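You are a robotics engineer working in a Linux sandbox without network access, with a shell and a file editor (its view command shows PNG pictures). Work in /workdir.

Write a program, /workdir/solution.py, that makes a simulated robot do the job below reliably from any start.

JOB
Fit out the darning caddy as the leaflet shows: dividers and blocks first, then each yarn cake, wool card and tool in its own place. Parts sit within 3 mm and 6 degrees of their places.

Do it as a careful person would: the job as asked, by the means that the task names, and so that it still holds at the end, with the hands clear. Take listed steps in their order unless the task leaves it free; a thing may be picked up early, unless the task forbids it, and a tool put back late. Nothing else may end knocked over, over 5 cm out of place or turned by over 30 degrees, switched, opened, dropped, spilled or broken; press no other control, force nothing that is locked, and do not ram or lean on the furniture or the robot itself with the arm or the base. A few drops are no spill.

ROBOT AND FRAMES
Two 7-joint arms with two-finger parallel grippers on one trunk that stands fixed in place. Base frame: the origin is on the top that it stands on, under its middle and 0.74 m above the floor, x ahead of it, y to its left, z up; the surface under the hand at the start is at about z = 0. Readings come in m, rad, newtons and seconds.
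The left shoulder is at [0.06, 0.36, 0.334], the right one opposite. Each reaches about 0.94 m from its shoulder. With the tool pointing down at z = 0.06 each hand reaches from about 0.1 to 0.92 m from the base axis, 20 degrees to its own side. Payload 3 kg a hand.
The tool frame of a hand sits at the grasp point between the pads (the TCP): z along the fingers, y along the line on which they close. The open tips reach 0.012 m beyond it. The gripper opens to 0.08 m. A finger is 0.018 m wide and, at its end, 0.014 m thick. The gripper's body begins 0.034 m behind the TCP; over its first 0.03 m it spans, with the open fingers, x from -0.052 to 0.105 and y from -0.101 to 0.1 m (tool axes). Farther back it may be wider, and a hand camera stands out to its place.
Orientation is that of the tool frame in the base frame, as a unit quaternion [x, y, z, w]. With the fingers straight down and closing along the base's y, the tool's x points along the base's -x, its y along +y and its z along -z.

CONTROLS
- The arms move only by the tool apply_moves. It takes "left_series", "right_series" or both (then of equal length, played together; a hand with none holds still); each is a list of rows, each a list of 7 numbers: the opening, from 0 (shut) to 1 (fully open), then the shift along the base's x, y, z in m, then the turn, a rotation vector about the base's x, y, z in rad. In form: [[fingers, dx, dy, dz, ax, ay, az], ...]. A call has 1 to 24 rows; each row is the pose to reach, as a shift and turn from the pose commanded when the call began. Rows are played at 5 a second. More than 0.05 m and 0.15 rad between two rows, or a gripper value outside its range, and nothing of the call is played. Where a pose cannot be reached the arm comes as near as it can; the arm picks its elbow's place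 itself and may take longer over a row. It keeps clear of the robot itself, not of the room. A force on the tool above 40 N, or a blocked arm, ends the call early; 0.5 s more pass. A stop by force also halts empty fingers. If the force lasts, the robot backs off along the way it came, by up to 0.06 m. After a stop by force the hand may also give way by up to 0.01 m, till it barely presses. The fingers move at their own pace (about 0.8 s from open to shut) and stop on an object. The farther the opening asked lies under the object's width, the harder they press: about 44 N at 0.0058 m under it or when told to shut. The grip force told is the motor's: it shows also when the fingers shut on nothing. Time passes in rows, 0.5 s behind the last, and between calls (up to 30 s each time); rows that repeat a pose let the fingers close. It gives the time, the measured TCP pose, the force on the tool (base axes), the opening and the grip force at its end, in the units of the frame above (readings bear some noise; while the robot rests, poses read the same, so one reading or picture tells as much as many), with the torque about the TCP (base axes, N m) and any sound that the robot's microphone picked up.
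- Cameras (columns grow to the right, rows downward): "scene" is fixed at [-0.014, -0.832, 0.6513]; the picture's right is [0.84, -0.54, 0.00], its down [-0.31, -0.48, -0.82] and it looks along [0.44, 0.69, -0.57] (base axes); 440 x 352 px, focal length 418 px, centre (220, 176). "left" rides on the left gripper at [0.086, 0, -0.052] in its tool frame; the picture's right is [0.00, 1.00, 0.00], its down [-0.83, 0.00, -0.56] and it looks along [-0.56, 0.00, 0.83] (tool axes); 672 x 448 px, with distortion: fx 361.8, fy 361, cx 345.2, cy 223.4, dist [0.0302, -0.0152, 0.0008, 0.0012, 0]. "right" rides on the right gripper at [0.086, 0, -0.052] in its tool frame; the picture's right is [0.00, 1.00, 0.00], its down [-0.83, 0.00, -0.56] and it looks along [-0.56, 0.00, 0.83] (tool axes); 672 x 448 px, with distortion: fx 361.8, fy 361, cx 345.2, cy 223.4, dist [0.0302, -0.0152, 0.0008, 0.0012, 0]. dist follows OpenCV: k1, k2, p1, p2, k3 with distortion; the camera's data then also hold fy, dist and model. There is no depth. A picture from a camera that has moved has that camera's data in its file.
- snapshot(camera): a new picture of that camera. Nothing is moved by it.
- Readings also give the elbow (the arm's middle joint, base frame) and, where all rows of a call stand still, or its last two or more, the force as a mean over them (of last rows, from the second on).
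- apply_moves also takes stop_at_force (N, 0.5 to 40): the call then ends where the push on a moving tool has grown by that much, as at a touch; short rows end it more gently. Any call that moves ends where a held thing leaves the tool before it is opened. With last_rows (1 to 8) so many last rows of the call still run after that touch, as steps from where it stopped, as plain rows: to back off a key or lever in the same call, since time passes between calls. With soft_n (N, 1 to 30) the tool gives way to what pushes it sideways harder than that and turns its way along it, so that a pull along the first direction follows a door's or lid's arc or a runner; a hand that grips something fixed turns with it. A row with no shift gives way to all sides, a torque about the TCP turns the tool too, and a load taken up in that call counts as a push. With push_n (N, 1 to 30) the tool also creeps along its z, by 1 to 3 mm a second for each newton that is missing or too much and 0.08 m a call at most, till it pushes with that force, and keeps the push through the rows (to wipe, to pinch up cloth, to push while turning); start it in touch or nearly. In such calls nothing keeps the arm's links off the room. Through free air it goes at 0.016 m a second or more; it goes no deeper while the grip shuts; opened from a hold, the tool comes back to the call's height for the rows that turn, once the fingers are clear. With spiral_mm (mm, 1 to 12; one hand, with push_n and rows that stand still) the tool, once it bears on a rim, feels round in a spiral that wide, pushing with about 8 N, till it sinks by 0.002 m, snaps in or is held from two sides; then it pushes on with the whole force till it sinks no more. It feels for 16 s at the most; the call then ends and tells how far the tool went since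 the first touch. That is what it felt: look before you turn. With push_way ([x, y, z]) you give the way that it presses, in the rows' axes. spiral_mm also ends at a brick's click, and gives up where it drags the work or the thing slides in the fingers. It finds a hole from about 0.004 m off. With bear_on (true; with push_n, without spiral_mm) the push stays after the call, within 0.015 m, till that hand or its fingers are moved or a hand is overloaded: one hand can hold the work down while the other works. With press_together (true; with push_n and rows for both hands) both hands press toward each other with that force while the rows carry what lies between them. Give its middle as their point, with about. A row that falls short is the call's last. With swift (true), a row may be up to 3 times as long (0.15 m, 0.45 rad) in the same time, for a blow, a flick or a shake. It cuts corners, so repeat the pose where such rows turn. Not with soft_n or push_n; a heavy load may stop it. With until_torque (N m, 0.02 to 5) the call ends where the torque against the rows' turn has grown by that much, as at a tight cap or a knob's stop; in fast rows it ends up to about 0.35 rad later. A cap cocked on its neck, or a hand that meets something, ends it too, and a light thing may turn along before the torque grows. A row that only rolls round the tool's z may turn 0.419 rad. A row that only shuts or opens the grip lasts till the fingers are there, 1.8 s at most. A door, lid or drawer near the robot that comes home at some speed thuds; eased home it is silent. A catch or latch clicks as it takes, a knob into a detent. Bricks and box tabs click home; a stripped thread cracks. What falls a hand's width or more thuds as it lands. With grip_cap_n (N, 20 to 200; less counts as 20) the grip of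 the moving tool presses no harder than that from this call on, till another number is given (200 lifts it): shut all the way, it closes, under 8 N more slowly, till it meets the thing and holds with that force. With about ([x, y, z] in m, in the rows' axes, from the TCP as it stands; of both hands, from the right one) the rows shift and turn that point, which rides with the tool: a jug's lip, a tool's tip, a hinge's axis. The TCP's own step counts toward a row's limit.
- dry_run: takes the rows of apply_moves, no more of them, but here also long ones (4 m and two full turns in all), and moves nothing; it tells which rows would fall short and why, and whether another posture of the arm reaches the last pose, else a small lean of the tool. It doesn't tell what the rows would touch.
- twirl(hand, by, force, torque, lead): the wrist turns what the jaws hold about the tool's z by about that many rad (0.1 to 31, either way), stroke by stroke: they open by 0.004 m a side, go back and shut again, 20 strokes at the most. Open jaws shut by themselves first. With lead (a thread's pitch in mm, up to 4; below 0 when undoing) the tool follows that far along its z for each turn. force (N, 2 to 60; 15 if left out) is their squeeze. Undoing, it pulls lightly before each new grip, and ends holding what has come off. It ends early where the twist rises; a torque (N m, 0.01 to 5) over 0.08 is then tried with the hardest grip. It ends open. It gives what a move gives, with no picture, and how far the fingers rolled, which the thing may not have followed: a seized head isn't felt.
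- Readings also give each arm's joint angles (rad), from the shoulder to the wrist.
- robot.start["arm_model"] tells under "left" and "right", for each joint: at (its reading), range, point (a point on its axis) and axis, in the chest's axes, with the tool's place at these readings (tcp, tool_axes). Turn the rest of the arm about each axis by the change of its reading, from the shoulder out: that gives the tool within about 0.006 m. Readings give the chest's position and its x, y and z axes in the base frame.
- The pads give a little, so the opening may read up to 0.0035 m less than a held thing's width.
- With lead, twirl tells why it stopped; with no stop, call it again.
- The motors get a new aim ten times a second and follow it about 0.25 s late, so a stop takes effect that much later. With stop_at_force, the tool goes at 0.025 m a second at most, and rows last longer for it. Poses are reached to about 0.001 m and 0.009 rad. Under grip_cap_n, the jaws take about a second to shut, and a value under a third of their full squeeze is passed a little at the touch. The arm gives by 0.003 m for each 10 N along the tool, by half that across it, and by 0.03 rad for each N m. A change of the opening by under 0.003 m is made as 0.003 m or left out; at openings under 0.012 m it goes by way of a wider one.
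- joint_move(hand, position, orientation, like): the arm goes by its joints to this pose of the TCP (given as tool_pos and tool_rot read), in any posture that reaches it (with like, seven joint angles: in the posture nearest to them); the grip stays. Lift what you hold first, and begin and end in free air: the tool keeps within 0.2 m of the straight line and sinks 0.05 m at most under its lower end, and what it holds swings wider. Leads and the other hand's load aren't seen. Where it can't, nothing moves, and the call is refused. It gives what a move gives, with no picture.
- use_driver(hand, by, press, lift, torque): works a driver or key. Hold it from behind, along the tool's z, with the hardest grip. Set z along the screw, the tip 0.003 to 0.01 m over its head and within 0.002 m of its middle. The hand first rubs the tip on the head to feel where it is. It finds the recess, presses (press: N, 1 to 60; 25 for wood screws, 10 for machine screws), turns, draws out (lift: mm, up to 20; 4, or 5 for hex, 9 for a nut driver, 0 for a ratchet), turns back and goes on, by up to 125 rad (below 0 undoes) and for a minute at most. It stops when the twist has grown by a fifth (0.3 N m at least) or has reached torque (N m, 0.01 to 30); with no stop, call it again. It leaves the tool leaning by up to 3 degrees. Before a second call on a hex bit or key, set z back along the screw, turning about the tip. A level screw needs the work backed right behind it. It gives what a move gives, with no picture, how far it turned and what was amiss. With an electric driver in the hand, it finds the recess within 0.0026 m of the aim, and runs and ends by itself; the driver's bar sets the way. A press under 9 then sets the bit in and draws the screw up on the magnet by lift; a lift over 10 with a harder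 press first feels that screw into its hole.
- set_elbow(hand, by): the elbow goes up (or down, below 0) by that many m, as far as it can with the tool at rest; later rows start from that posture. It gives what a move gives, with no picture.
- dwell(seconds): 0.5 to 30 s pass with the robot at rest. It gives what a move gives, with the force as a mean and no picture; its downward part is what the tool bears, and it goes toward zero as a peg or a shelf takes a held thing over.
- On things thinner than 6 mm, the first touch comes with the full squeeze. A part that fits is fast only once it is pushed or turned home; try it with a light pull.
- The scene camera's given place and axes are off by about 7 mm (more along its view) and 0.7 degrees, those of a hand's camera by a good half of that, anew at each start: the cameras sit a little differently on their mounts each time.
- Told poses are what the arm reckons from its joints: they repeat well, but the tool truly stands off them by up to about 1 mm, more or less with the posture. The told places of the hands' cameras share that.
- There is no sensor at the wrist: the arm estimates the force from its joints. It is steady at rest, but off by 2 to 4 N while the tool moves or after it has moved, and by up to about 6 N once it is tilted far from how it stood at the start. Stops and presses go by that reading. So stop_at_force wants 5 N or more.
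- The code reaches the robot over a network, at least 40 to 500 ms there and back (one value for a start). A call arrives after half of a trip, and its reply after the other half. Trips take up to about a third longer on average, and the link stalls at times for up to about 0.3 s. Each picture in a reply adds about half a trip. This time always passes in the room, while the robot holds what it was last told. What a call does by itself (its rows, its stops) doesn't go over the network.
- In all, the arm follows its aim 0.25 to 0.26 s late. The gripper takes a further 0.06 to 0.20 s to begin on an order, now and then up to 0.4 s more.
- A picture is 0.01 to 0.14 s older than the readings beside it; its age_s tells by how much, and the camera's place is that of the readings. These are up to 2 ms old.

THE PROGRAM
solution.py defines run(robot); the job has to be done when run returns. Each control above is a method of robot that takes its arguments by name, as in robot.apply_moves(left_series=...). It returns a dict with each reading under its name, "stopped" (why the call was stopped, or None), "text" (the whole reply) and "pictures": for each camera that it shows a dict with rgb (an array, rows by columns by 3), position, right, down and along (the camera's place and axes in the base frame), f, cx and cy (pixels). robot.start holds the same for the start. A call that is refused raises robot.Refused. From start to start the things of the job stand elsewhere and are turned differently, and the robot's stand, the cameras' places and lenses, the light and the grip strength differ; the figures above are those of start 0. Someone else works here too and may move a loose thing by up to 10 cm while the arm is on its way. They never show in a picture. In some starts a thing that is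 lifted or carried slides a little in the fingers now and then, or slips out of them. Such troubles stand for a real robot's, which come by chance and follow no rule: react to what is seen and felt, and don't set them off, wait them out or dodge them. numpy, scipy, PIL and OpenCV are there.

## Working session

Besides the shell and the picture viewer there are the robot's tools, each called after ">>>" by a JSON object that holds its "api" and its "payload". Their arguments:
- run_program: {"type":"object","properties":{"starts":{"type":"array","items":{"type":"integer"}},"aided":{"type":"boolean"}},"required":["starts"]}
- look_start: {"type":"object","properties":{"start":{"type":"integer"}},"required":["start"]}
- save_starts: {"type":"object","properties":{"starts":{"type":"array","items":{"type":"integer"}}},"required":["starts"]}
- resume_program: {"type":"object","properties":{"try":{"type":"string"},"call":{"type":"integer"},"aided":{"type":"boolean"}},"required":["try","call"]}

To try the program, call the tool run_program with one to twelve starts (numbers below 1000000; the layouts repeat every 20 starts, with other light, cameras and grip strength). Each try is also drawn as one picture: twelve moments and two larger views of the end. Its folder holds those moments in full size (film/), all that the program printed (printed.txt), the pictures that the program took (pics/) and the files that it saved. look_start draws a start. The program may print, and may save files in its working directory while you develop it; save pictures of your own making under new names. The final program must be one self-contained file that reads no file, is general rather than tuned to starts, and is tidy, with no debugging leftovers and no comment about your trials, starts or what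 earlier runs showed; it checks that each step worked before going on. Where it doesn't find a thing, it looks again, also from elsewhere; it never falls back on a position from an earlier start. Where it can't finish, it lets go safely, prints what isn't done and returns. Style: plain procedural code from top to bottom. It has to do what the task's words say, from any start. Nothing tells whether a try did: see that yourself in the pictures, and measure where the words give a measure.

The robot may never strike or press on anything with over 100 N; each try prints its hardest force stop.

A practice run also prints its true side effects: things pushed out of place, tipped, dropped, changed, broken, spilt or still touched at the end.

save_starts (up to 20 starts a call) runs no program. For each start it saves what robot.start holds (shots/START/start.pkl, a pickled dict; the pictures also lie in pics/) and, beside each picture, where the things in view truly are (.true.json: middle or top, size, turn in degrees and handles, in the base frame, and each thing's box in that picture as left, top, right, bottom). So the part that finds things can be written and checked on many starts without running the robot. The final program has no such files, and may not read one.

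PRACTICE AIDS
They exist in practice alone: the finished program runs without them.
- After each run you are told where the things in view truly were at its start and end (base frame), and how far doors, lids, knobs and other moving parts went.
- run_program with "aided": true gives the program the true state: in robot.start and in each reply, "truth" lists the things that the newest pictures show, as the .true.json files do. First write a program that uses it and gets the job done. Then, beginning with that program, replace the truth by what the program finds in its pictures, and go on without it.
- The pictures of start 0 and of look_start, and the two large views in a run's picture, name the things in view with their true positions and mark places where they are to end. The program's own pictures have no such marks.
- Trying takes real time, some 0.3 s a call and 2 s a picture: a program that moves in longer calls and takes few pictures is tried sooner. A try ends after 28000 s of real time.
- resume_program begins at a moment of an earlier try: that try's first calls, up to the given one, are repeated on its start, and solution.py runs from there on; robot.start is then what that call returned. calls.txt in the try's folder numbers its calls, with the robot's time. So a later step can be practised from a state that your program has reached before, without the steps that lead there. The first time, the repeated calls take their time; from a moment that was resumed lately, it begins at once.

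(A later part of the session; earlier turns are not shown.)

```bash
cd /workdir && cat src/p1_shapes.py src/p2_vision.py
```

```text
"""Fit out the darning caddy as its leaflet shows.

The parts are found by fitting their shapes to the pictures of the two hand cameras. One hand
carries a part while the other watches it from the side, and each part is checked in its place
before the next is fetched. Lengths are in mm, angles in degrees, poses are 4 x 4 matrices.
"""
import itertools

import cv2
import numpy as np
from scipy import ndimage
from scipy.spatial.transform import Rotation


# ---------------------------------------------------------------- poses

def pose(shift=(0, 0, 0), turn=(0, 0, 0)):
    """The pose with this shift and this rotation vector."""
    result = np.eye(4)
    result[:3, :3] = cv2.Rodrigues(np.radians(np.array(turn, float)))[0]
    result[:3, 3] = shift
    return result


def spun(angle):
    return pose(turn=(0, 0, angle))


def raised(frame, height):
    return pose((0, 0, height)) @ frame


def turned(frame, turn, pivot):
    """The pose after a turn about a point, both given in the base frame."""
    return pose(pivot, turn) @ pose(-np.asarray(pivot)) @ frame


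def inverse(frame):
    return np.linalg.inv(frame)


def carry(frame, points):
    return np.asarray(points, float) @ frame[:3, :3].T + frame[:3, 3]


def turn_of(frame):
    return Rotation.from_matrix(frame[:3, :3]).as_rotvec(degrees=True)


def length(vector):
    return np.linalg.norm(vector, axis=-1)


def unit(vector):
    return vector / np.maximum(length(vector), 1e-9)[..., None]


def angle_between(first, second):
    return np.degrees(np.arccos(np.clip(unit(first) @ unit(second), -1, 1)))


def bearing(vector):
    return np.degrees(np.arctan2(vector[1], vector[0]))


def heading(angle):
    return np.array([np.cos(np.radians(angle)), np.sin(np.radians(angle)), 0.0])


def wrapped(angle):
    return (angle + 180) % 360 - 180


def spaced(low, high, step):
    """Evenly spread values that keep half a step away from both ends."""
    count = max(1, int(round((high - low) / step)))
    return low + (np.arange(count) + 0.5) * (high - low) / count


def lattice(*axes):
    return np.stack(np.meshgrid(*axes, indexing="ij"), -1).reshape(-1, len(axes)).astype(float)


# ---------------------------------------------------------------- shapes
# A shape holds samples of its edges and of its skin, and the solids that hide what is behind
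# them. An edge sample is a row of: point, direction, the normals of its two faces, the widths
# of these faces, and whether it shows only as an outline.

UP = np.array([0.0, 0.0, 1.0])


def box(x, y, z):
    """The low and high corner of a box; a single number stands for the span from -it to it."""
    return np.array([(-span, span) if np.isscalar(span) else span for span in (x, y, z)], float).T


def within(points, boxes):
    result = np.zeros(len(points), bool)
    for low, high in boxes:
        inside = np.flatnonzero((points[:, 2] > low[2]) & (points[:, 2] < high[2]))
        for axis in (1, 0):
            inside = inside[(points[inside, axis] > low[axis]) & (points[inside, axis] < high[axis])]
        result[inside] = True
    return result


def edge_rows(points, along, normal1, normal2, width1, width2, outline_only):
    rows = np.empty((len(points), 15))
    rows[:, 0:3], rows[:, 3:6], rows[:, 6:9], rows[:, 9:12] = points, along, normal1, normal2
    rows[:, 12], rows[:, 13], rows[:, 14] = width1, width2, outline_only
    return rows


def box_skin(boxes, step):
    """Points and normals on the faces of boxes."""
    rows = []
    for corners, axis, side in itertools.product(boxes, range(3), (0, 1)):
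        points = lattice(*[[corners[side, i]] if i == axis else spaced(*corners[:, i], step)
                           for i in range(3)])
        normals = np.tile(np.eye(3)[axis] * (2 * side - 1), (len(points), 1))
        rows.append(np.hstack([points, normals]))
    return np.vstack(rows)


def sawn_shape(boxes, cuts=(), holes=(), step=3.0):
    """A shape made of boxes, less the cuts, with round holes (x, y, z, radius) in its top."""
    def solid(points):
        return within(points, boxes) & ~within(points, cuts)

    edges = []
    for corners, axis in itertools.product([*boxes, *cuts], range(3)):
        points = lattice(*[spaced(*corners[:, i], step) + 0.01 if i == axis else corners[:, i]
                           for i in range(3)])
        along, first, second = np.roll(np.eye(3), -axis, axis=0)
        quarters = [(a * first, b * second) for a in (-1, 1) for b in (-1, 1)]
        filled = [solid(points + 0.1 * (a + b)) for a, b in quarters]
        for (a, b), full in zip(quarters, filled):
            found = points[full & (np.sum(filled, axis=0) == 1)]
            widths = [np.cumprod([solid(found + 0.1 * inward + (reach - 0.5) * across)
                                  & ~solid(found - 0.1 * inward + (reach - 0.5) * across)
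                                  for reach in range(1, 25)], axis=0).sum(axis=0)
                      for inward, across in ((a, b), (b, a))]
            edges.append(edge_rows(found, along, -a, -b, *widths, False))
    skin = box_skin(boxes, step)
    skin = skin[~solid(skin[:, :3] + 0.1 * skin[:, 3:]) & solid(skin[:, :3] - 0.1 * skin[:, 3:])]
    for x, y, z, radius in holes:
        outward = np.array([heading(angle) for angle in spaced(0, 360, 115 / radius)])
        edges.append(edge_rows((x, y, z) + radius * outward, np.cross(UP, outward), UP, -outward,
                               6, 20, False))
        skin = skin[length(skin[:, :3] - (x, y, z)) > radius]
    solids = [(corners.mean(axis=0), np.ptp(corners, axis=0) / 2, False) for corners in boxes]
    return finished_shape(np.vstack(edges), skin, solids)


def lathe_shape(profile, cylinders, step=3.0):
    """A round shape from its profile (radius, z), listed from the foot's middle to the top's."""
    profile = np.array(profile, float)
    runs = np.diff(profile, axis=0)
    slopes = unit(runs)

    def swept(angles, radial, axial):
        return np.array([radial * heading(angle) + axial * UP for angle in angles])

    edges, skin = [], []
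    facets = np.arange(0, 360, 7.5)
    for start, run, (dr, dz) in zip(profile, runs, slopes):
        for share in spaced(0, 1, step / length(run)):
            radius, z = start + share * run
            ring = spaced(0, 360, np.degrees(step / max(radius, 2)))
            skin.append(np.hstack([swept(ring, radius, z), swept(ring, dz, -dr)]))
            if abs(dz) > 0.01:
                edges.append(edge_rows(swept(facets, radius, z), swept(facets, dr, dz),
                                       swept(facets - 3.75, dz, -dr), swept(facets + 3.75, dz, -dr),
                                       20, 20, True))
    for (radius, z), (dr1, dz1), (dr2, dz2) in zip(profile[1:], slopes, slopes[1:]):
        if dr1 * dz2 - dz1 * dr2 > 0.15:
            ring = spaced(0, 360, np.degrees(min(step, radius / 4) / radius))
            edges.append(edge_rows(swept(ring, radius, z), swept(ring + 90, 1, 0),
                                   swept(ring, dz1, -dr1), swept(ring, dz2, -dr2), 20, 20, True))
    solids = [(UP * (low + high) / 2, np.array([radius, radius, (high - low) / 2]), True)
              for radius, low, high in cylinders]
    return finished_shape(np.vstack(edges), np.vstack(skin), solids)


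def finished_shape(edges, skin, solids):
    cloud = np.vstack([skin[:, :3], edges[edges[:, 14] == 0, :3]])
    ends = np.array([middle + sign * half for middle, half, _ in solids for sign in (-1, 1)])
    middle = (ends.min(axis=0) + ends.max(axis=0)) / 2
    return {"edges": edges, "skin": skin, "solids": solids, "cloud": cloud, "middle": middle,
            "half": np.ptp(ends, axis=0) / 2}


# ---------------------------------------------------------------- the kit
# Each shape has its origin in the middle of its foot. The caddy's x points from its label to
# its back; dividers and cards have their faces across y.

BOARD_TOP = 9.0
CADDY_FLOOR, CADDY_RIM, BLOCK_TOP = 8.0, 38.0, 44.0
HOLE_DEPTH, SLOT_DEPTH = 26.0, 20.0
HOLES = {"gold": (14, 13), "red": (14, -13), "purple": (-14, 13), "white": (-14, -13)}
SLOTS = {"green": 19, "pink": 0, "blue": -19}

SHAPES = {
    "board": sawn_shape([box(178.5, 447.5, (0, BOARD_TOP))], step=8),
    "leaflet": sawn_shape([box((0, 323), 210, (-3, 0))], step=8),
    "basket": sawn_shape([box(139.5, 128.5, (0, 70))], step=8),
    "caddy": sawn_shape(
        [box(72, 98, (0, CADDY_FLOOR))]
        + [box(x, 98, (CADDY_FLOOR, CADDY_RIM)) for x in ((-72, -62), (62, 72))]
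        + [box(62, y, (CADDY_FLOOR, CADDY_RIM)) for y in ((-98, -88), (88, 98))],
        [box(2.6, y, (CADDY_FLOOR, CADDY_RIM)) for y in ((-92, -88), (88, 92))]
        + [box(x, (y - 2.6, y + 2.6), (CADDY_FLOOR, CADDY_RIM))
           for x in ((-66, -62), (62, 66)) for y in (-30, 30)]),
    "rack": sawn_shape([box(52, 55, (0, 16))]),
    "stand": sawn_shape([box(26, 92.5, (0, 26))]),
    "long divider": sawn_shape([box(91.5, 2, (0, 30)), box(20, 2, (30, 52))],
                               [box((x - 2.6, x + 2.6), 2, (15, 30)) for x in (-30, 30)], step=2.5),
    "short divider": sawn_shape([box(65.5, 2, (0, 30)), box(12.5, 2, (30, 50))],
                                [box(2.6, 2, (0, 15))], step=2.5),
    "slotted block": sawn_shape([box(29, 27, (0, BLOCK_TOP))],
                                [box((x - 2.25, x + 2.25), 22.8, (BLOCK_TOP - SLOT_DEPTH, BLOCK_TOP))
                                 for x in SLOTS.values()], step=2.5),
    "drilled block": sawn_shape([box(29, 27, (0, BLOCK_TOP))],
                                holes=[(x, y, BLOCK_TOP, 8.55 if colour == "gold" else 6.5)
                                       for colour, (x, y) in HOLES.items()], step=2.5),
    "cake": lathe_shape([(0, 0), (22.5, 0), (24.5, 4), (24.5, 44), (22.5, 48), (0, 48)],
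                        [(24.5, 0, 48)]),
    "mushroom": lathe_shape([(0, 0), (10, 0.3), (18, 2.3), (23, 5), (25, 8), (24.5, 10.5), (21.5, 13), (12, 17),
                             (8.2, 23), (7.5, 35), (7.9, 48), (9.6, 68), (9.4, 75), (7, 81.5), (3.5, 84), (0, 84)],
                            [(20, 0, 4), (25, 4, 13), (8.5, 13, 84)]),
    "card": sawn_shape([box(22, 1.5, (0, 62)), box(20, 3.3, (24, 48))], step=2),
    "tool": lathe_shape([(0, 0), (4.2, 0), (6, 3.5), (6, 56), (5, 62), (3, 66), (0, 66)],
                        [(6, 0, 64), (1.5, 64, 90)], step=2),
    "needle case": lathe_shape([(0, 0), (6.1, 0), (7.9, 3.5), (7.9, 48), (8.2, 50), (8.2, 70),
                                (6.5, 73), (0, 73)], [(8, 0, 73)], step=2),
}
SHAPES["tool"]["cloud"] = np.vstack([SHAPES["tool"]["cloud"], lattice([-1.5, 1.5], [-1.5, 1.5], range(66, 91, 3))])

# The leaflet's steps: name, kind, colour, what takes the part, and its pose in that.
STEPS = [
    ("long divider", "long divider", "wood", "caddy", pose((0, 0, CADDY_FLOOR), (0, 0, 90))),
    ("left short divider", "short divider", "wood", "caddy", pose((0, 30, CADDY_FLOOR))),
    ("right short divider", "short divider", "wood", "caddy", pose((0, -30, CADDY_FLOOR))),
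    ("slotted block", "slotted block", "wood", "caddy", pose((-32, 60, CADDY_FLOOR))),
    ("drilled block", "drilled block", "wood", "caddy", pose((-32, -60, CADDY_FLOOR))),
    *[(f"{colour} cake", "cake", colour, "caddy", pose((32, y, CADDY_FLOOR)))
      for colour, y in (("teal", 0), ("red", -60), ("yellow", 60))],
    ("mushroom", "mushroom", "orange", "caddy", pose((-32, 0, CADDY_FLOOR))),
    *[(f"{colour} card", "card", colour, "slotted block", pose((x, 0, BLOCK_TOP - SLOT_DEPTH), (0, 0, 90)))
      for colour, x in SLOTS.items()],
    *[(name, kind, colour, "drilled block", pose((*HOLES[colour], BLOCK_TOP - HOLE_DEPTH)))
      for name, kind, colour in (("latch hook", "tool", "white"), ("crochet hook", "tool", "purple"),
                                 ("loom pick", "tool", "red"), ("needle case", "needle case", "gold"))],
]
FIXTURES = [("board", "board", "dark"), ("leaflet", "leaflet", "white"), ("basket", "basket", "canvas"),
            ("caddy", "caddy", "wood"), ("rack", "rack", "wood"), ("first stand", "stand", "wood"),
            ("second stand", "stand", "wood")]
ROUND = ("cake", "mushroom", "tool", "needle case")
FLAT = ("long divider", "short divider", "card")
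IN_STANDS = (*FLAT, "tool", "needle case")
KIND = {entry[0]: entry[1] for entry in FIXTURES + STEPS}
COLOUR = {entry[0]: entry[2] for entry in FIXTURES + STEPS}
SEAT = {step[0]: step[3:] for step in STEPS}

WORLD = {}      # name -> pose of each thing that has been found
HANDS = {}      # "left" and "right" -> what is known of that hand
PLACED = []     # the parts that have been seen in their places
MISSES = []     # the plans that did not work out


def shape_of(name):
    return SHAPES[KIND[name]]


def middle_of(name):
    return carry(WORLD[name], shape_of(name)["middle"])


def homes_of(name):
    """The stands in which a part may wait."""
    return [home for home in ("rack", "first stand", "second stand")
            if KIND[name] in IN_STANDS and home in WORLD and (home == "rack") == ("divider" in name)]


def holder_of(name):
    return next((side for side, hand in HANDS.items() if hand["holds"] == name), None)


def hand_boxes(opening):
    """Fingers, body, camera and wrist in the tool frame."""
    boxes = [box(19, 101, (-60, -34)), box(32, 101, (-105, -60)), box((-53, -19), 16, (-88, -42)),
             box((62, 106), 18, (-76, -34)), box((19, 80), 8, (-102, -60)), box(58, 58, (-270, -105))]
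    for side in (-1, 1):
        for x, y, z in ((9, (0, 14), (-6, 12)), (10, (7, 19), (-14, -6)), (11, (11, 25), (-34, -14))):
            boxes.append(box(x, sorted(side * (opening / 2 + np.array(y))), z))
    return boxes


# ---------------------------------------------------------------- pictures

# For each colour: its hue and how far that may stray, the span of its saturation, and its least chroma.
HUES = {"wood": (31, 14, 0.18, 2, 0.05), "canvas": (43, 7, 0.15, 2, 0.05), "orange": (28, 7, 0.7, 2, 0.28),
        "yellow": (46, 6, 0.52, 2, 0.13), "gold": (39, 6, 0.66, 2, 0.2), "red": (1, 14, 0.54, 2, 0.09),
        "pink": (338, 33, 0.2, 0.64, 0.07), "purple": (283, 28, 0.35, 2, 0.07), "blue": (217, 15, 0.38, 2, 0.09),
        "teal": (179, 18, 0.42, 2, 0.05), "green": (108, 42, 0.33, 2, 0.07), "shaded pink": (345, 15, 0.3, 2, 0.04)}
RANDOM = np.random.default_rng(0)


def told_camera(picture):
    frame = pose(1000 * np.array(picture["position"]))
    axes = np.column_stack([picture["right"], picture["down"], picture["along"]])
    frame[:3, :3] = Rotation.from_matrix(axes).as_matrix()
    return frame


def make_view(side, picture):
    """A picture freed of its distortion, with its camera and the hands that may be in its way."""
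    lens = np.array([[picture["f"], 0, picture["cx"]], [0, picture["fy"], picture["cy"]], [0, 0, 1]])
    rgb = picture["rgb"].astype(np.float32)
    maps = cv2.initUndistortRectifyMap(lens, np.array(picture["dist"]), None, lens, rgb.shape[1::-1],
                                       cv2.CV_32FC1)
    rgb = cv2.remap(rgb, *maps, cv2.INTER_CUBIC, borderMode=cv2.BORDER_REPLICATE)
< truncated lines 323-521 >
...Breed poses within the play from those that match best, and keep the very best."""
    frame, total, play = frame_of(name), np.zeros(6), np.array(play, float)
    for share in (1, 0.3):
        tables = []
        for view, rider in itertools.product(views, with_riders(name)):
            seen = seen_edges(view, rider)
            if seen:
                seen = {key: value[::1 + len(value) // 200] for key, value in seen.items()}
                levers = leverage(seen, frame)
                spread = np.sqrt(np.mean(np.sum((levers * play * share) ** 2, axis=1)))
                reach = int(np.clip(3.5 * spread, 4, 70))
                evidence = edge_evidence(*edge_profiles(view, rider, seen, reach)[1:]) * seen["weight"][:, None]
                evidence = ndimage.gaussian_filter1d(evidence, max(1, spread / 3), axis=1)
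                evidence[:, [0, -1]] = 0
                tables.append((levers, reach, evidence))
        if not tables:
            return
        best = np.zeros((1, 6))
        for _ in range(9):
            jumps = RANDOM.normal(size=(250, 6)) * (RANDOM.random((250, 6)) < 0.45)
            jumps *= play * share * RANDOM.choice((0.15, 0.4, 1, 1.5), (250, 1))
            trials = np.vstack([best, RANDOM.choice(best, 250) + jumps])
            merit = sum(evidence[np.arange(len(evidence)),
                                 np.clip(2 * (trials @ levers.T + reach) + 0.5, 0, 4 * reach).astype(int)].sum(axis=1)
                        for levers, reach, evidence in tables)
            merit = merit * np.exp(-0.02 * np.sum(((total + trials) / play) ** 2, axis=1))
            best = trials[np.argsort(-merit)[:15]]
        nudge(name, frame, best[0])
        total += best[0]


def fit(views, plays, exact=("left", "right"), reaches=(4, 3, 2, 2), calibrate=False):
    """Fit the poses of things, each within its play, and the small errors of the views together.

    The views of the sides named as exact stay as they are. Calibrating also fits the cameras' mounts.
    """
    views_play = (0.4, 0.4, 0.4, 0.07, 0.07, 0.07) if calibrate else (1, 1, 1, 0.15, 0.15, 0.15)
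    sigmas = {**plays, **{index: views_play for index, view in enumerate(views) if view["side"] not in exact},
              **{view["side"]: (4, 4, 4, 0.5, 0.5, 0.5) for view in views if calibrate}}
    columns = {key: slice(6 * index, 6 * index + 6) for index, key in enumerate(sigmas)}
    stiffness = 6 / np.concatenate(list(sigmas.values())) ** 2
    frames = {name: frame_of(name) for name in plays}
    names = dict.fromkeys(rider for name in plays for rider in with_riders(name))
    total = np.zeros(len(stiffness))
    for key in columns.keys() - plays.keys():
        error = HANDS[key]["fix"] if key in HANDS else views[key]["error"]
        total[columns[key]] = *error[:3, 3], *turn_of(error)
    riders = {name: with_riders(name) for name in plays}
    for reach in reaches:
        rows, offsets, trusts = [np.zeros((0, len(total)))], [[]], [[]]
        for (index, view), name in itertools.product(enumerate(views), names):
            seen = seen_edges(view, name)
            if seen:
                row = np.zeros((len(seen["points"]), len(total)))
                for key in columns.keys() & {index, view["side"]}:
                    row[:, columns[key]] = -leverage(seen, camera_of(view))
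                for key in plays:
                    if name in riders[key]:
                        row[:, columns[key]] = leverage(seen, frames[key])
                offset, trust = edge_offsets(view, name, seen, reach)
                rows, offsets, trusts = rows + [row], offsets + [offset], trusts + [trust]
        rows, offsets, trusts = np.vstack(rows), np.concatenate(offsets), np.concatenate(trusts)
        change = np.zeros(len(total))
        for tolerance in np.geomspace(reach / 2, max(0.45, reach / 7), 6):
            weighted = rows.T * (trusts / (1 + ((offsets - rows @ change) / tolerance) ** 2))
            change = np.linalg.solve(weighted @ rows + np.diag(stiffness), weighted @ offsets - stiffness * total)
        total += change
        for key, span in columns.items():
            step = pose(*change[span].reshape(2, 3))
            if key in plays:
                nudge(key, frames[key], change[span])
            elif key in HANDS:
                HANDS[key]["fix"] = HANDS[key]["fix"] @ step
            else:
                views[key]["error"] = views[key]["error"] @ step


def align_view(view, name, play):
    """Blame on the view, not on the thing, what keeps the two from agreeing."""
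    known, before = dict(WORLD), camera_of(view)
    rough_fit([view], name, play)
    fit([view], {name: play})
    view["error"] = view["error"] @ inverse(before) @ known[name] @ inverse(WORLD[name]) @ before
    WORLD.update(known)


def seen_skin(view, name):
    """The pixels at which a view should show the surface of a thing."""
    skin = shape_of(name)["skin"]
    skin = skin[::1 + len(skin) // 500]
    eye, points = camera_of(view)[:3, 3], carry(WORLD[name], skin[:, :3])
    pixels, depth = project(view, points)
    facing = np.sum(unit(eye - points) * (skin[:, 3:] @ WORLD[name][:3, :3].T), axis=1) > 0.3
    keep = np.flatnonzero(facing & framed(view, pixels) & (depth > 40))
    return pixels[keep[in_sight(eye, points[keep], name, view["hands"])]]


def balance_colours(views, side):
    """Take out a camera's colour cast, going by the paper of the leaflet."""
    views = [view for view in views if view["side"] == side]
    colours = np.vstack([np.zeros((0, 3))] + [sample(view["rgb"], pixels[None])[0] for view in views
                                              for pixels in [seen_skin(view, "leaflet")] if len(pixels)])
    colours = colours[(colours.max(axis=1) < 250) & (colours.min(axis=1) > 0.65 * colours.max(axis=1) + 10)]
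    if len(colours) > 15:
        HANDS[side]["gains"] = 1 / np.median(colours / colours.mean(axis=1, keepdims=True), axis=0)
    for view in views:
        view["colours"].clear()


def support(views, name):
    """How well the views bear out a thing in its pose, from 0 to 1."""
    edges, skin = [np.zeros(8)], [np.zeros(2)]
    for view in views:
        seen, pixels = seen_edges(view, name), seen_skin(view, name)
        if seen and len(pixels):
            evidence = edge_evidence(*edge_profiles(view, name, seen, 3)[1:])[:, 4:9].max(axis=1)
            edges.append(evidence if COLOUR[name] == "wood" else evidence[seen["outline"]])
            skin.append(sample(colour_map(view, COLOUR[name]), pixels[None])[0])
    return np.concatenate(edges).mean() * min(1, 1.3 * np.concatenate(skin).mean())


# ---------------------------------------------------------------- searching

CELL = 3.0      # mm for each pixel of the maps that are searched
SURE = 0.25     # the support from which a thing counts as seen


def edge_field(view):
    """Edge strength with twice the edge's direction in the base frame as its phase, and where it counts."""
    if "field" not in view:
        slope = cv2.Sobel(view["rgb"], -1, 1, 0, scale=0.125) + 1j * cv2.Sobel(view["rgb"], -1, 0, 1, scale=0.125)
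        field = np.sum(slope ** 2, axis=2)
        camera = camera_of(view)
        field = np.conj(field) * np.exp(2j * np.radians(bearing(camera[:3, 0]))) / (np.abs(field) + 60)
        free = np.ones(field.shape, np.float32)
        for frame, half, _ in view["hands"]:
            pixels, depth = project(view, carry(frame, half * lattice(*[(-1, 1)] * 3)))
            if depth.min() > 10:
                cv2.fillConvexPoly(free, cv2.convexHull(pixels.astype(np.int32)), 0)
        field = cv2.GaussianBlur(np.dstack([field.real, field.imag]).astype(np.float32), (0, 0), 2)
        view["field"] = np.dstack([field * free[..., None], free])
    return view["field"]


def level_map(views, colour, corner, size, height):
    """Edges and colour that the views show, on average, in a level plane."""
    total = np.zeros((*size, 4), np.float32)
    plane = np.array([[0, CELL, corner[0]], [CELL, 0, corner[1]], [0, 0, height], [0, 0, 1]])
    for view in views:
        field = edge_field(view)
        image = np.dstack([field, colour_map(view, colour) * field[..., 2]])
        total += cv2.warpPerspective(image, view["lens"] @ inverse(camera_of(view))[:3] @ plane,
                                     tuple(size[::-1]), flags=cv2.INTER_LINEAR | cv2.WARP_INVERSE_MAP)
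    total /= np.maximum(total[..., 2:3], 1)
    return [np.ascontiguousarray(total[..., index]) for index in (0, 1, 3)]


def likely_poses(views, name, rests, middle, span, count):
    """The poses near a point in which a thing, resting in one of the given ways, matches best."""
    shape = shape_of(name)
    rim = int(length(shape["half"]) / CELL) + 4
    inner = (2 * np.asarray(span) / CELL).astype(int) + 1
    corner, levels = np.asarray(middle)[:2] - span, {}

    def window(point):
        level = round(point[2] / 4)
        if level not in levels:
            levels[level] = level_map(views, COLOUR[name], corner - rim * CELL, inner + 2 * rim, 4 * level)
        x, y = np.rint(point[:2] / CELL).astype(int) + rim
        return [image[x:x + inner[0], y:y + inner[1]] for image in levels[level]]

    best, chosen = np.full(inner, -1.0), np.zeros(inner, int)
    for index, rest in enumerate(rests):
        edges, skin = shape["edges"], shape["skin"]
        rises = edges[:, 6:12].reshape(-1, 2, 3) @ rest[2, :3]
        edges = edges[(rises.max(axis=1) > 0.05) & ((rises.min(axis=1) < 0.05) | (edges[:, 14] == 0))
                      & (carry(rest, edges[:, :3])[:, 2] < 130)]
        skin = skin[(skin[:, 3:] @ rest[2, :3] > -0.1) & (carry(rest, skin[:, :3])[:, 2] < 130)]
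        edges, skin = (rows[RANDOM.permutation(len(rows))[:most]] for rows, most in ((edges, 140), (skin, 50)))
        lines, fill = np.zeros(inner, np.float32), np.zeros(inner, np.float32)
        for point, along in zip(carry(rest, edges[:, :3]), edges[:, 3:6] @ rest[:3, :3].T):
            real, imaginary, _ = window(point)
            lines -= np.float32(along[0] ** 2 - along[1] ** 2) * real + np.float32(2 * along[0] * along[1]) * imaginary
        for point in carry(rest, skin[:, :3]):
            fill += window(point)[2]
        merit = (lines / len(edges) + 0.03) * fill / len(skin)
        if COLOUR[name] != "wood":
            radius = length(carry(rest, shape["cloud"])[:, :2]).max() + 2 * CELL
            ring = [window(carry(rest, shape["middle"]) + radius * heading(angle))[2] for angle in range(0, 360, 30)]
            merit += 0.3 * (fill / len(skin) - np.mean(ring, axis=0))
        chosen[merit > best] = index
        best = np.maximum(best, merit)
    peaks = np.argwhere((best == ndimage.maximum_filter(best, 7)) & (best > max(0.02, 0.3 * best.max())))
    peaks = peaks[np.argsort(-best[tuple(peaks.T)])]
    poses = (pose((*(corner + CELL * peak), 0)) @ rests[chosen[tuple(peak)]] for peak in peaks)
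    return list(itertools.islice((frame for frame in poses if plausible(name, frame)), count))


def plausible(name, frame):
    """The upper half of a thing lies in no other thing, and a slim part stands only where something holds it."""
    if homes_of(name) and frame[2, 2] > 0.9:
        props = [solid for prop in (*homes_of(name), SEAT[name][0]) if prop in WORLD for solid in solids_of(prop)]
        if distances(frame[None, :3, 3], props)[0] > 3:
            return False
        asides = [carry(inverse(WORLD[home]), frame[:3, 3]) for home in homes_of(name) if home != "rack"]
        if any(5 < abs(x) < 30 and abs(y) < 96 for x, y, _ in asides):
            return False
    points = carry(frame, shape_of(name)["cloud"][::5])
    points = points[points[:, 2] >= np.median(points[:, 2])]
    rooms = [solids_of(other) if name in SEAT else [(WORLD[other] @ pose(shape["middle"]), shape["half"], False)]
             for other in WORLD if other not in (name, "board") for shape in [shape_of(other)]]
    return name == "board" or not any(np.mean(distances(points, solids) < 0.5) > 0.2 for solids in rooms)


def distances(points, solids):
    """From each point to the nearest of the solids; below 0 inside."""
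    result = np.full(points.shape[:-1], 1e3)
    for frame, half, is_round in solids:
        local = np.abs((points - frame[:3, 3]) @ frame[:3, :3])
        if is_round:
            local[..., 0], local[..., 1] = length(local[..., :2]), 0
        beyond = local - half
        result = np.minimum(result, length(np.maximum(beyond, 0)) + np.minimum(beyond.max(axis=-1), 0))
    return result


def resting(name, tilts, floors, yaws=None):
    """The poses over the origin in which a thing lies on a floor, tipped by one of the tilts."""
    shape, rests = shape_of(name), []
    for tilt, floor in itertools.product(tilts, floors):
        tipped = pose(turn=tilt) @ pose(-shape["middle"])
        tipped = raised(tipped, floor - carry(tipped, shape["cloud"])[:, 2].min())
        step = np.clip(300 / length(carry(tipped, shape["cloud"])[:, :2]).max(), 3, 15)
        if KIND[name] in ROUND and not any(tilt):
            turns = [0]
        else:
            turns = np.arange(0, 360, step) if any(tilt) else np.arange(-90, 90, step)
        rests += [spun(yaw) @ tipped for yaw in (turns if yaws is None else yaws)]
    return rests


def refine(views, name, play):
    rough_fit(views, name, play)
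    fit(views, {name: play})
    return support(views, name)


def best_of(views, name, frames, play):
    """Refine each of the poses and keep the best; gives its support."""
    results = []
    for frame in frames:
        WORLD[name] = frame
        results.append((refine(views, name, play) * plausible(name, WORLD[name]), WORLD[name]))
    score, WORLD[name] = max(results, key=lambda result: result[0])
    return score


def locate(views, name, families, middle, span, play, least):
    """Search round a point for a thing that rests in one of the families of poses.

    Tells whether it was found; if not, the world model stays as it was.
    """
    before = {rider: WORLD.pop(rider) for rider in with_riders(name) if rider in WORLD}
    placed, PLACED[:] = PLACED[:], [part for part in PLACED if part not in before]
    frames = [frame for rests in families for frame in likely_poses(views, name, rests, middle, span, 3)]
    score = best_of(views, name, frames, play) if frames else 0
    if score and KIND[name] in ("drilled block", "cake"):
        turns = [turned(WORLD[name], yaw * UP, middle_of(name)) for yaw in (0, 90, 180, 270)]
        score = best_of(views, name, turns, np.multiply(play, 0.6))
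    found, PLACED[:] = WORLD.pop(name, None), placed
    WORLD.update(before)
    if score < least:
        return False
    if name == "caddy" and name in before and found[:3, 0] @ before[name][:3, 0] < 0:
        found = found @ spun(180)
    WORLD.update({rider: found @ inverse(before[name]) @ frame for rider, frame in before.items()})
    WORLD[name] = found
    return True
```

```bash
cd /workdir && sed -n 22,232p src/p2_vision.py
```

```text
    lens = np.array([[picture["f"], 0, picture["cx"]], [0, picture["fy"], picture["cy"]], [0, 0, 1]])
    rgb = picture["rgb"].astype(np.float32)
    maps = cv2.initUndistortRectifyMap(lens, np.array(picture["dist"]), None, lens, rgb.shape[1::-1],
                                       cv2.CV_32FC1)
    rgb = cv2.remap(rgb, *maps, cv2.INTER_CUBIC, borderMode=cv2.BORDER_REPLICATE)
    told = told_camera(picture)
    own = hand_solids(told @ inverse(HANDS[side]["mount"]), HANDS[side]["opening"], 1.5, "fingers")
    others = [solid for other, hand in HANDS.items() if other != side
              for solid in hand_solids(hand["tool"], hand["opening"], 1.5)]
    return {"side": side, "rgb": cv2.GaussianBlur(np.clip(rgb, 0, 255), (0, 0), 0.7), "lens": lens,
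            "told": told, "error": np.eye(4), "hands": own + others, "colours": {}}


def camera_of(view):
    return view["told"] @ HANDS[view["side"]]["fix"] @ view["error"]


def project(view, points):
    """Pixels and depths of points."""
    local = carry(inverse(camera_of(view)), points) @ view["lens"].T
    depth = np.maximum(local[..., 2], 1)
    return local[..., :2] / depth[..., None], depth


def framed(view, pixels, margin=5):
    return np.all((pixels > margin) & (pixels < np.array(view["rgb"].shape[1::-1]) - margin), axis=-1)


def sample(image, pixels, method=cv2.INTER_LINEAR):
    return cv2.remap(image, pixels.astype(np.float32), None, method, borderMode=cv2.BORDER_REPLICATE)


def ramp(values, low, high):
    return np.clip((values - low) / (high - low), 0, 1)


def colour_map(view, colour):
    """How well each pixel agrees with a colour, from 0 to 1."""
    if colour not in view["colours"]:
        balanced = cv2.GaussianBlur(view["rgb"], (0, 0), 0.6) * HANDS[view["side"]]["gains"] / 255
        hue, saturation, value = cv2.split(cv2.cvtColor(balanced.astype(np.float32), cv2.COLOR_RGB2HSV))
        if colour == "dark":
            result = ramp(saturation * value, 0.12, 0.07) * ramp(value, 0.6, 0.45)
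        elif colour == "white":
            result = (ramp(saturation + 0.35 * value, 0.64, 0.5)
                      * (0.6 * ramp(value, 0.12, 0.24) + 0.4 * ramp(value, 0.3, 0.55)))
        else:
            middle, stray, least, most, chroma = HUES[colour]
            result = (ramp(np.abs(wrapped(hue - middle)), 1.3 * stray, 0.7 * stray)
                      * ramp(saturation, least - 0.06, least + 0.06) * ramp(saturation, most + 0.06, most - 0.06)
                      * ramp(saturation * value, 0.7 * chroma, 1.2 * chroma))
        if f"shaded {colour}" in HUES:
            result = np.maximum(result, colour_map(view, f"shaded {colour}"))
        view["colours"][colour] = result.astype(np.float32)
    return view["colours"][colour]


# ---------------------------------------------------------------- what hides what

def solids_of(name, frame=None):
    frame = WORLD[name] if frame is None else frame
    return [(frame @ pose(middle), half, is_round) for middle, half, is_round in shape_of(name)["solids"]]


def hand_solids(tool, opening, margin=0.0, part="all"):
    boxes = hand_boxes(opening)[-6 if part == "fingers" else 0:]
    return [(tool @ pose(corners.mean(axis=0)), np.ptp(corners, axis=0) / 2 + margin, False)
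            for corners in boxes]


def crossings(eye, points, solid):
    """How far along the way from the eye to each point the solid begins and ends, from 0 to 1."""
    frame, half, is_round = solid
    start = (eye - frame[:3, 3]) @ frame[:3, :3]
    run = (points - eye) @ frame[:3, :3] + 1e-9
    first, second = (-half - start) / run, (half - start) / run
    near, far = np.minimum(first, second).max(axis=1), np.maximum(first, second).min(axis=1)
    if is_round:
        square = np.sum(run[:, :2] ** 2, axis=1)
        closest = -(run[:, :2] @ start[:2]) / square
        chord = np.sqrt(np.maximum(closest ** 2 - (start[:2] @ start[:2] - half[0] ** 2) / square, 0))
        near, far = np.maximum(near, closest - chord), np.minimum(far, closest + chord)
    return np.maximum(near, 0), far


def in_sight(eye, points, name, hands):
    """Which points of a thing neither its own parts, nor other things, nor the hands hide."""
    clear = np.ones(len(points), bool)
    if len(points) == 0:
        return clear
    distance = length(points - eye)
    axis = unit(points.mean(axis=0) - eye)
    cone = np.arccos(np.clip(unit(points - eye) @ axis, -1, 1).min())
    solids = [(solid, other == name) for other in WORLD for solid in solids_of(other)]
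    for solid, own in solids + [(solid, False) for solid in hands]:
        toward, size = solid[0][:3, 3] - eye, length(solid[1])
        if np.radians(angle_between(toward, axis)) - np.arcsin(min(1, size / length(toward))) < cone:
            near, far = crossings(eye, points, solid)
            blocked = (np.minimum(far, 1) - near) * distance > (0.2 if own else 1.0)
            clear &= ~(blocked & ((far < 1 - 0.5 / distance) | (not own)))
    return clear


# ---------------------------------------------------------------- fitting shapes to edges

def seen_edges(view, name):
    """The edge samples of a thing that a view should show, or None."""
    frame, edges = WORLD[name], shape_of(name)["edges"]
    eye = camera_of(view)[:3, 3]
    sight = carry(inverse(frame), eye) - edges[:, :3]
    facing = np.einsum("nij,nj->ni", edges[:, 6:12].reshape(-1, 2, 3), unit(sight))
    widths = np.where(facing > 0, edges[:, 12:14] * facing * view["lens"][0, 0] / length(sight)[:, None], 99)
    widths = widths.min(axis=1)
    outline = (facing[:, 0] > 0) != (facing[:, 1] > 0)
    crease = (facing > 0).all(axis=1) & (edges[:, 14] == 0) & (widths > 2.5)
    points = carry(frame, edges[:, :3])
    pixels, depth = project(view, points)
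    steep = np.abs(np.sum(unit(sight) * edges[:, 3:6], axis=1)) < 0.97
    keep = np.flatnonzero((outline | crease) & steep & framed(view, pixels) & (depth > 40))
    keep = keep[in_sight(eye, points[keep], name, view["hands"])]
    if len(keep) < 4:
        return None
    edges, points, pixels, depth = edges[keep], points[keep], pixels[keep], depth[keep]
    along = unit(project(view, points + 0.1 * edges[:, 3:6] @ frame[:3, :3].T)[0] - pixels)
    across = along[:, ::-1] * (-1, 1)
    lens = view["lens"] @ camera_of(view)[:3, :3].T
    pull = (across @ lens[:2] - np.sum(across * pixels, axis=1)[:, None] * lens[2]) / depth[:, None]
    outward = (edges[:, 6:9] + edges[:, 9:12]) @ frame[:3, :3].T
    sign = np.where(np.sum(pull * outward, axis=1) < 0, -1, 1)[:, None]
    blurred = outline[keep] & (edges[:, 14] == 0) & (widths[keep] > 0.6) & (widths[keep] < 2.5)
    return {"points": points, "pixels": pixels, "along": along, "across": sign * across, "pull": sign * pull,
            "outline": outline[keep], "weight": np.where(blurred, 0.3, 1.0)}


def edge_profiles(view, name, seen, reach):
    """Offsets across the edges in pixels, the contrast there, and how well the colours fit an edge."""
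    offsets = np.arange(-reach - 2, reach + 2.25, 0.5)
    line = seen["pixels"][:, None] + offsets[:, None] * seen["across"][:, None]
    rgb = np.mean([sample(view["rgb"], line + shift * seen["along"][:, None], cv2.INTER_CUBIC)
                   for shift in (-1.2, 0, 1.2)], axis=0)
    contrast = length(rgb[:, 5:-3] - rgb[:, 3:-5])
    agrees = sample(colour_map(view, COLOUR[name]), line)
    inside, outside = agrees[:, :-8], agrees[:, 8:]
    if COLOUR[name] == "wood":
        fits = 0.3 + 0.7 * np.where(seen["outline"][:, None], inside, np.maximum(inside, outside))
    else:
        fits = np.where(seen["outline"][:, None], 0.15 + 0.85 * ramp(inside - outside, 0, 0.6),
                        0.5 * np.minimum(inside, outside))
    return offsets[4:-4], contrast, fits


def edge_evidence(contrast, fits):
    """High only on the crests of the contrast."""
    crest = contrast / (ndimage.maximum_filter1d(contrast, 7, axis=1) + 0.5)
    return fits * crest ** 2 * contrast ** 2 / (contrast ** 2 + 25)


def edge_offsets(view, name, seen, reach):
    """Where the picture shows each edge, and how far that can be trusted."""
    offsets, contrast, fits = edge_profiles(view, name, seen, reach)
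    before, at, after = contrast[:, :-2], contrast[:, 1:-1], contrast[:, 2:]
    merit = ((at >= before) & (at > after)) * np.sqrt(at) * fits[:, 1:-1]
    best = np.arange(len(at)), np.argmax(merit * np.exp(-1.4 * (offsets[1:-1] / reach) ** 2), axis=1)
    shift = 0.25 * (before - after)[best] / np.minimum((before - 2 * at + after)[best], -1e-6)
    trust = (merit[best] > 0) * ramp(at[best], 2.5, 14) * fits[:, 1:-1][best] * seen["weight"]
    return offsets[1:-1][best[1]] + np.clip(shift, -0.3, 0.3), trust


def leverage(seen, frame):
    """How many pixels each edge moves for each mm and degree that it moves in a frame."""
    moment = np.cross(seen["points"] - frame[:3, 3], seen["pull"]) * np.pi / 180
    return np.hstack([seen["pull"] @ frame[:3, :3], moment @ frame[:3, :3]])


def carrier_of(part):
    """The caddy, block or stand in which a part sits, if any."""
    if part in PLACED:
        return SEAT[part][0]
    if part in WORLD and not holder_of(part) and WORLD[part][2, 2] > 0.97:
        return next((home for home in homes_of(part) if distances(WORLD[part][None, :3, 3], solids_of(home)) < 0), None)
    return None


def with_riders(name):
    """A thing and all that sits in it."""
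    carries = name not in SEAT or "block" in name
    return [name] + [rider for part in SEAT if carries and carrier_of(part) == name for rider in with_riders(part)]


def frame_of(name):
    """The frame in which a thing's play is given: the tool's if it is held, else level at its middle."""
    if holder_of(name):
        return HANDS[holder_of(name)]["tool"]
    return pose(middle_of(name)) @ spun(bearing(WORLD[name][:3, 0]))


def nudge(name, frame, change):
    motion = frame @ pose(change[:3], change[3:]) @ inverse(frame)
    for rider in with_riders(name):
        WORLD[rider] = motion @ WORLD[rider]


def rough_fit(views, name, play):
    """Breed poses within the play from those that match best, and keep the very best."""
    frame, total, play = frame_of(name), np.zeros(6), np.array(play, float)
    for share in (1, 0.3):
        tables = []
        for view, rider in itertools.product(views, with_riders(name)):
            seen = seen_edges(view, rider)
            if seen:
                seen = {key: value[::1 + len(value) // 200] for key, value in seen.items()}
```

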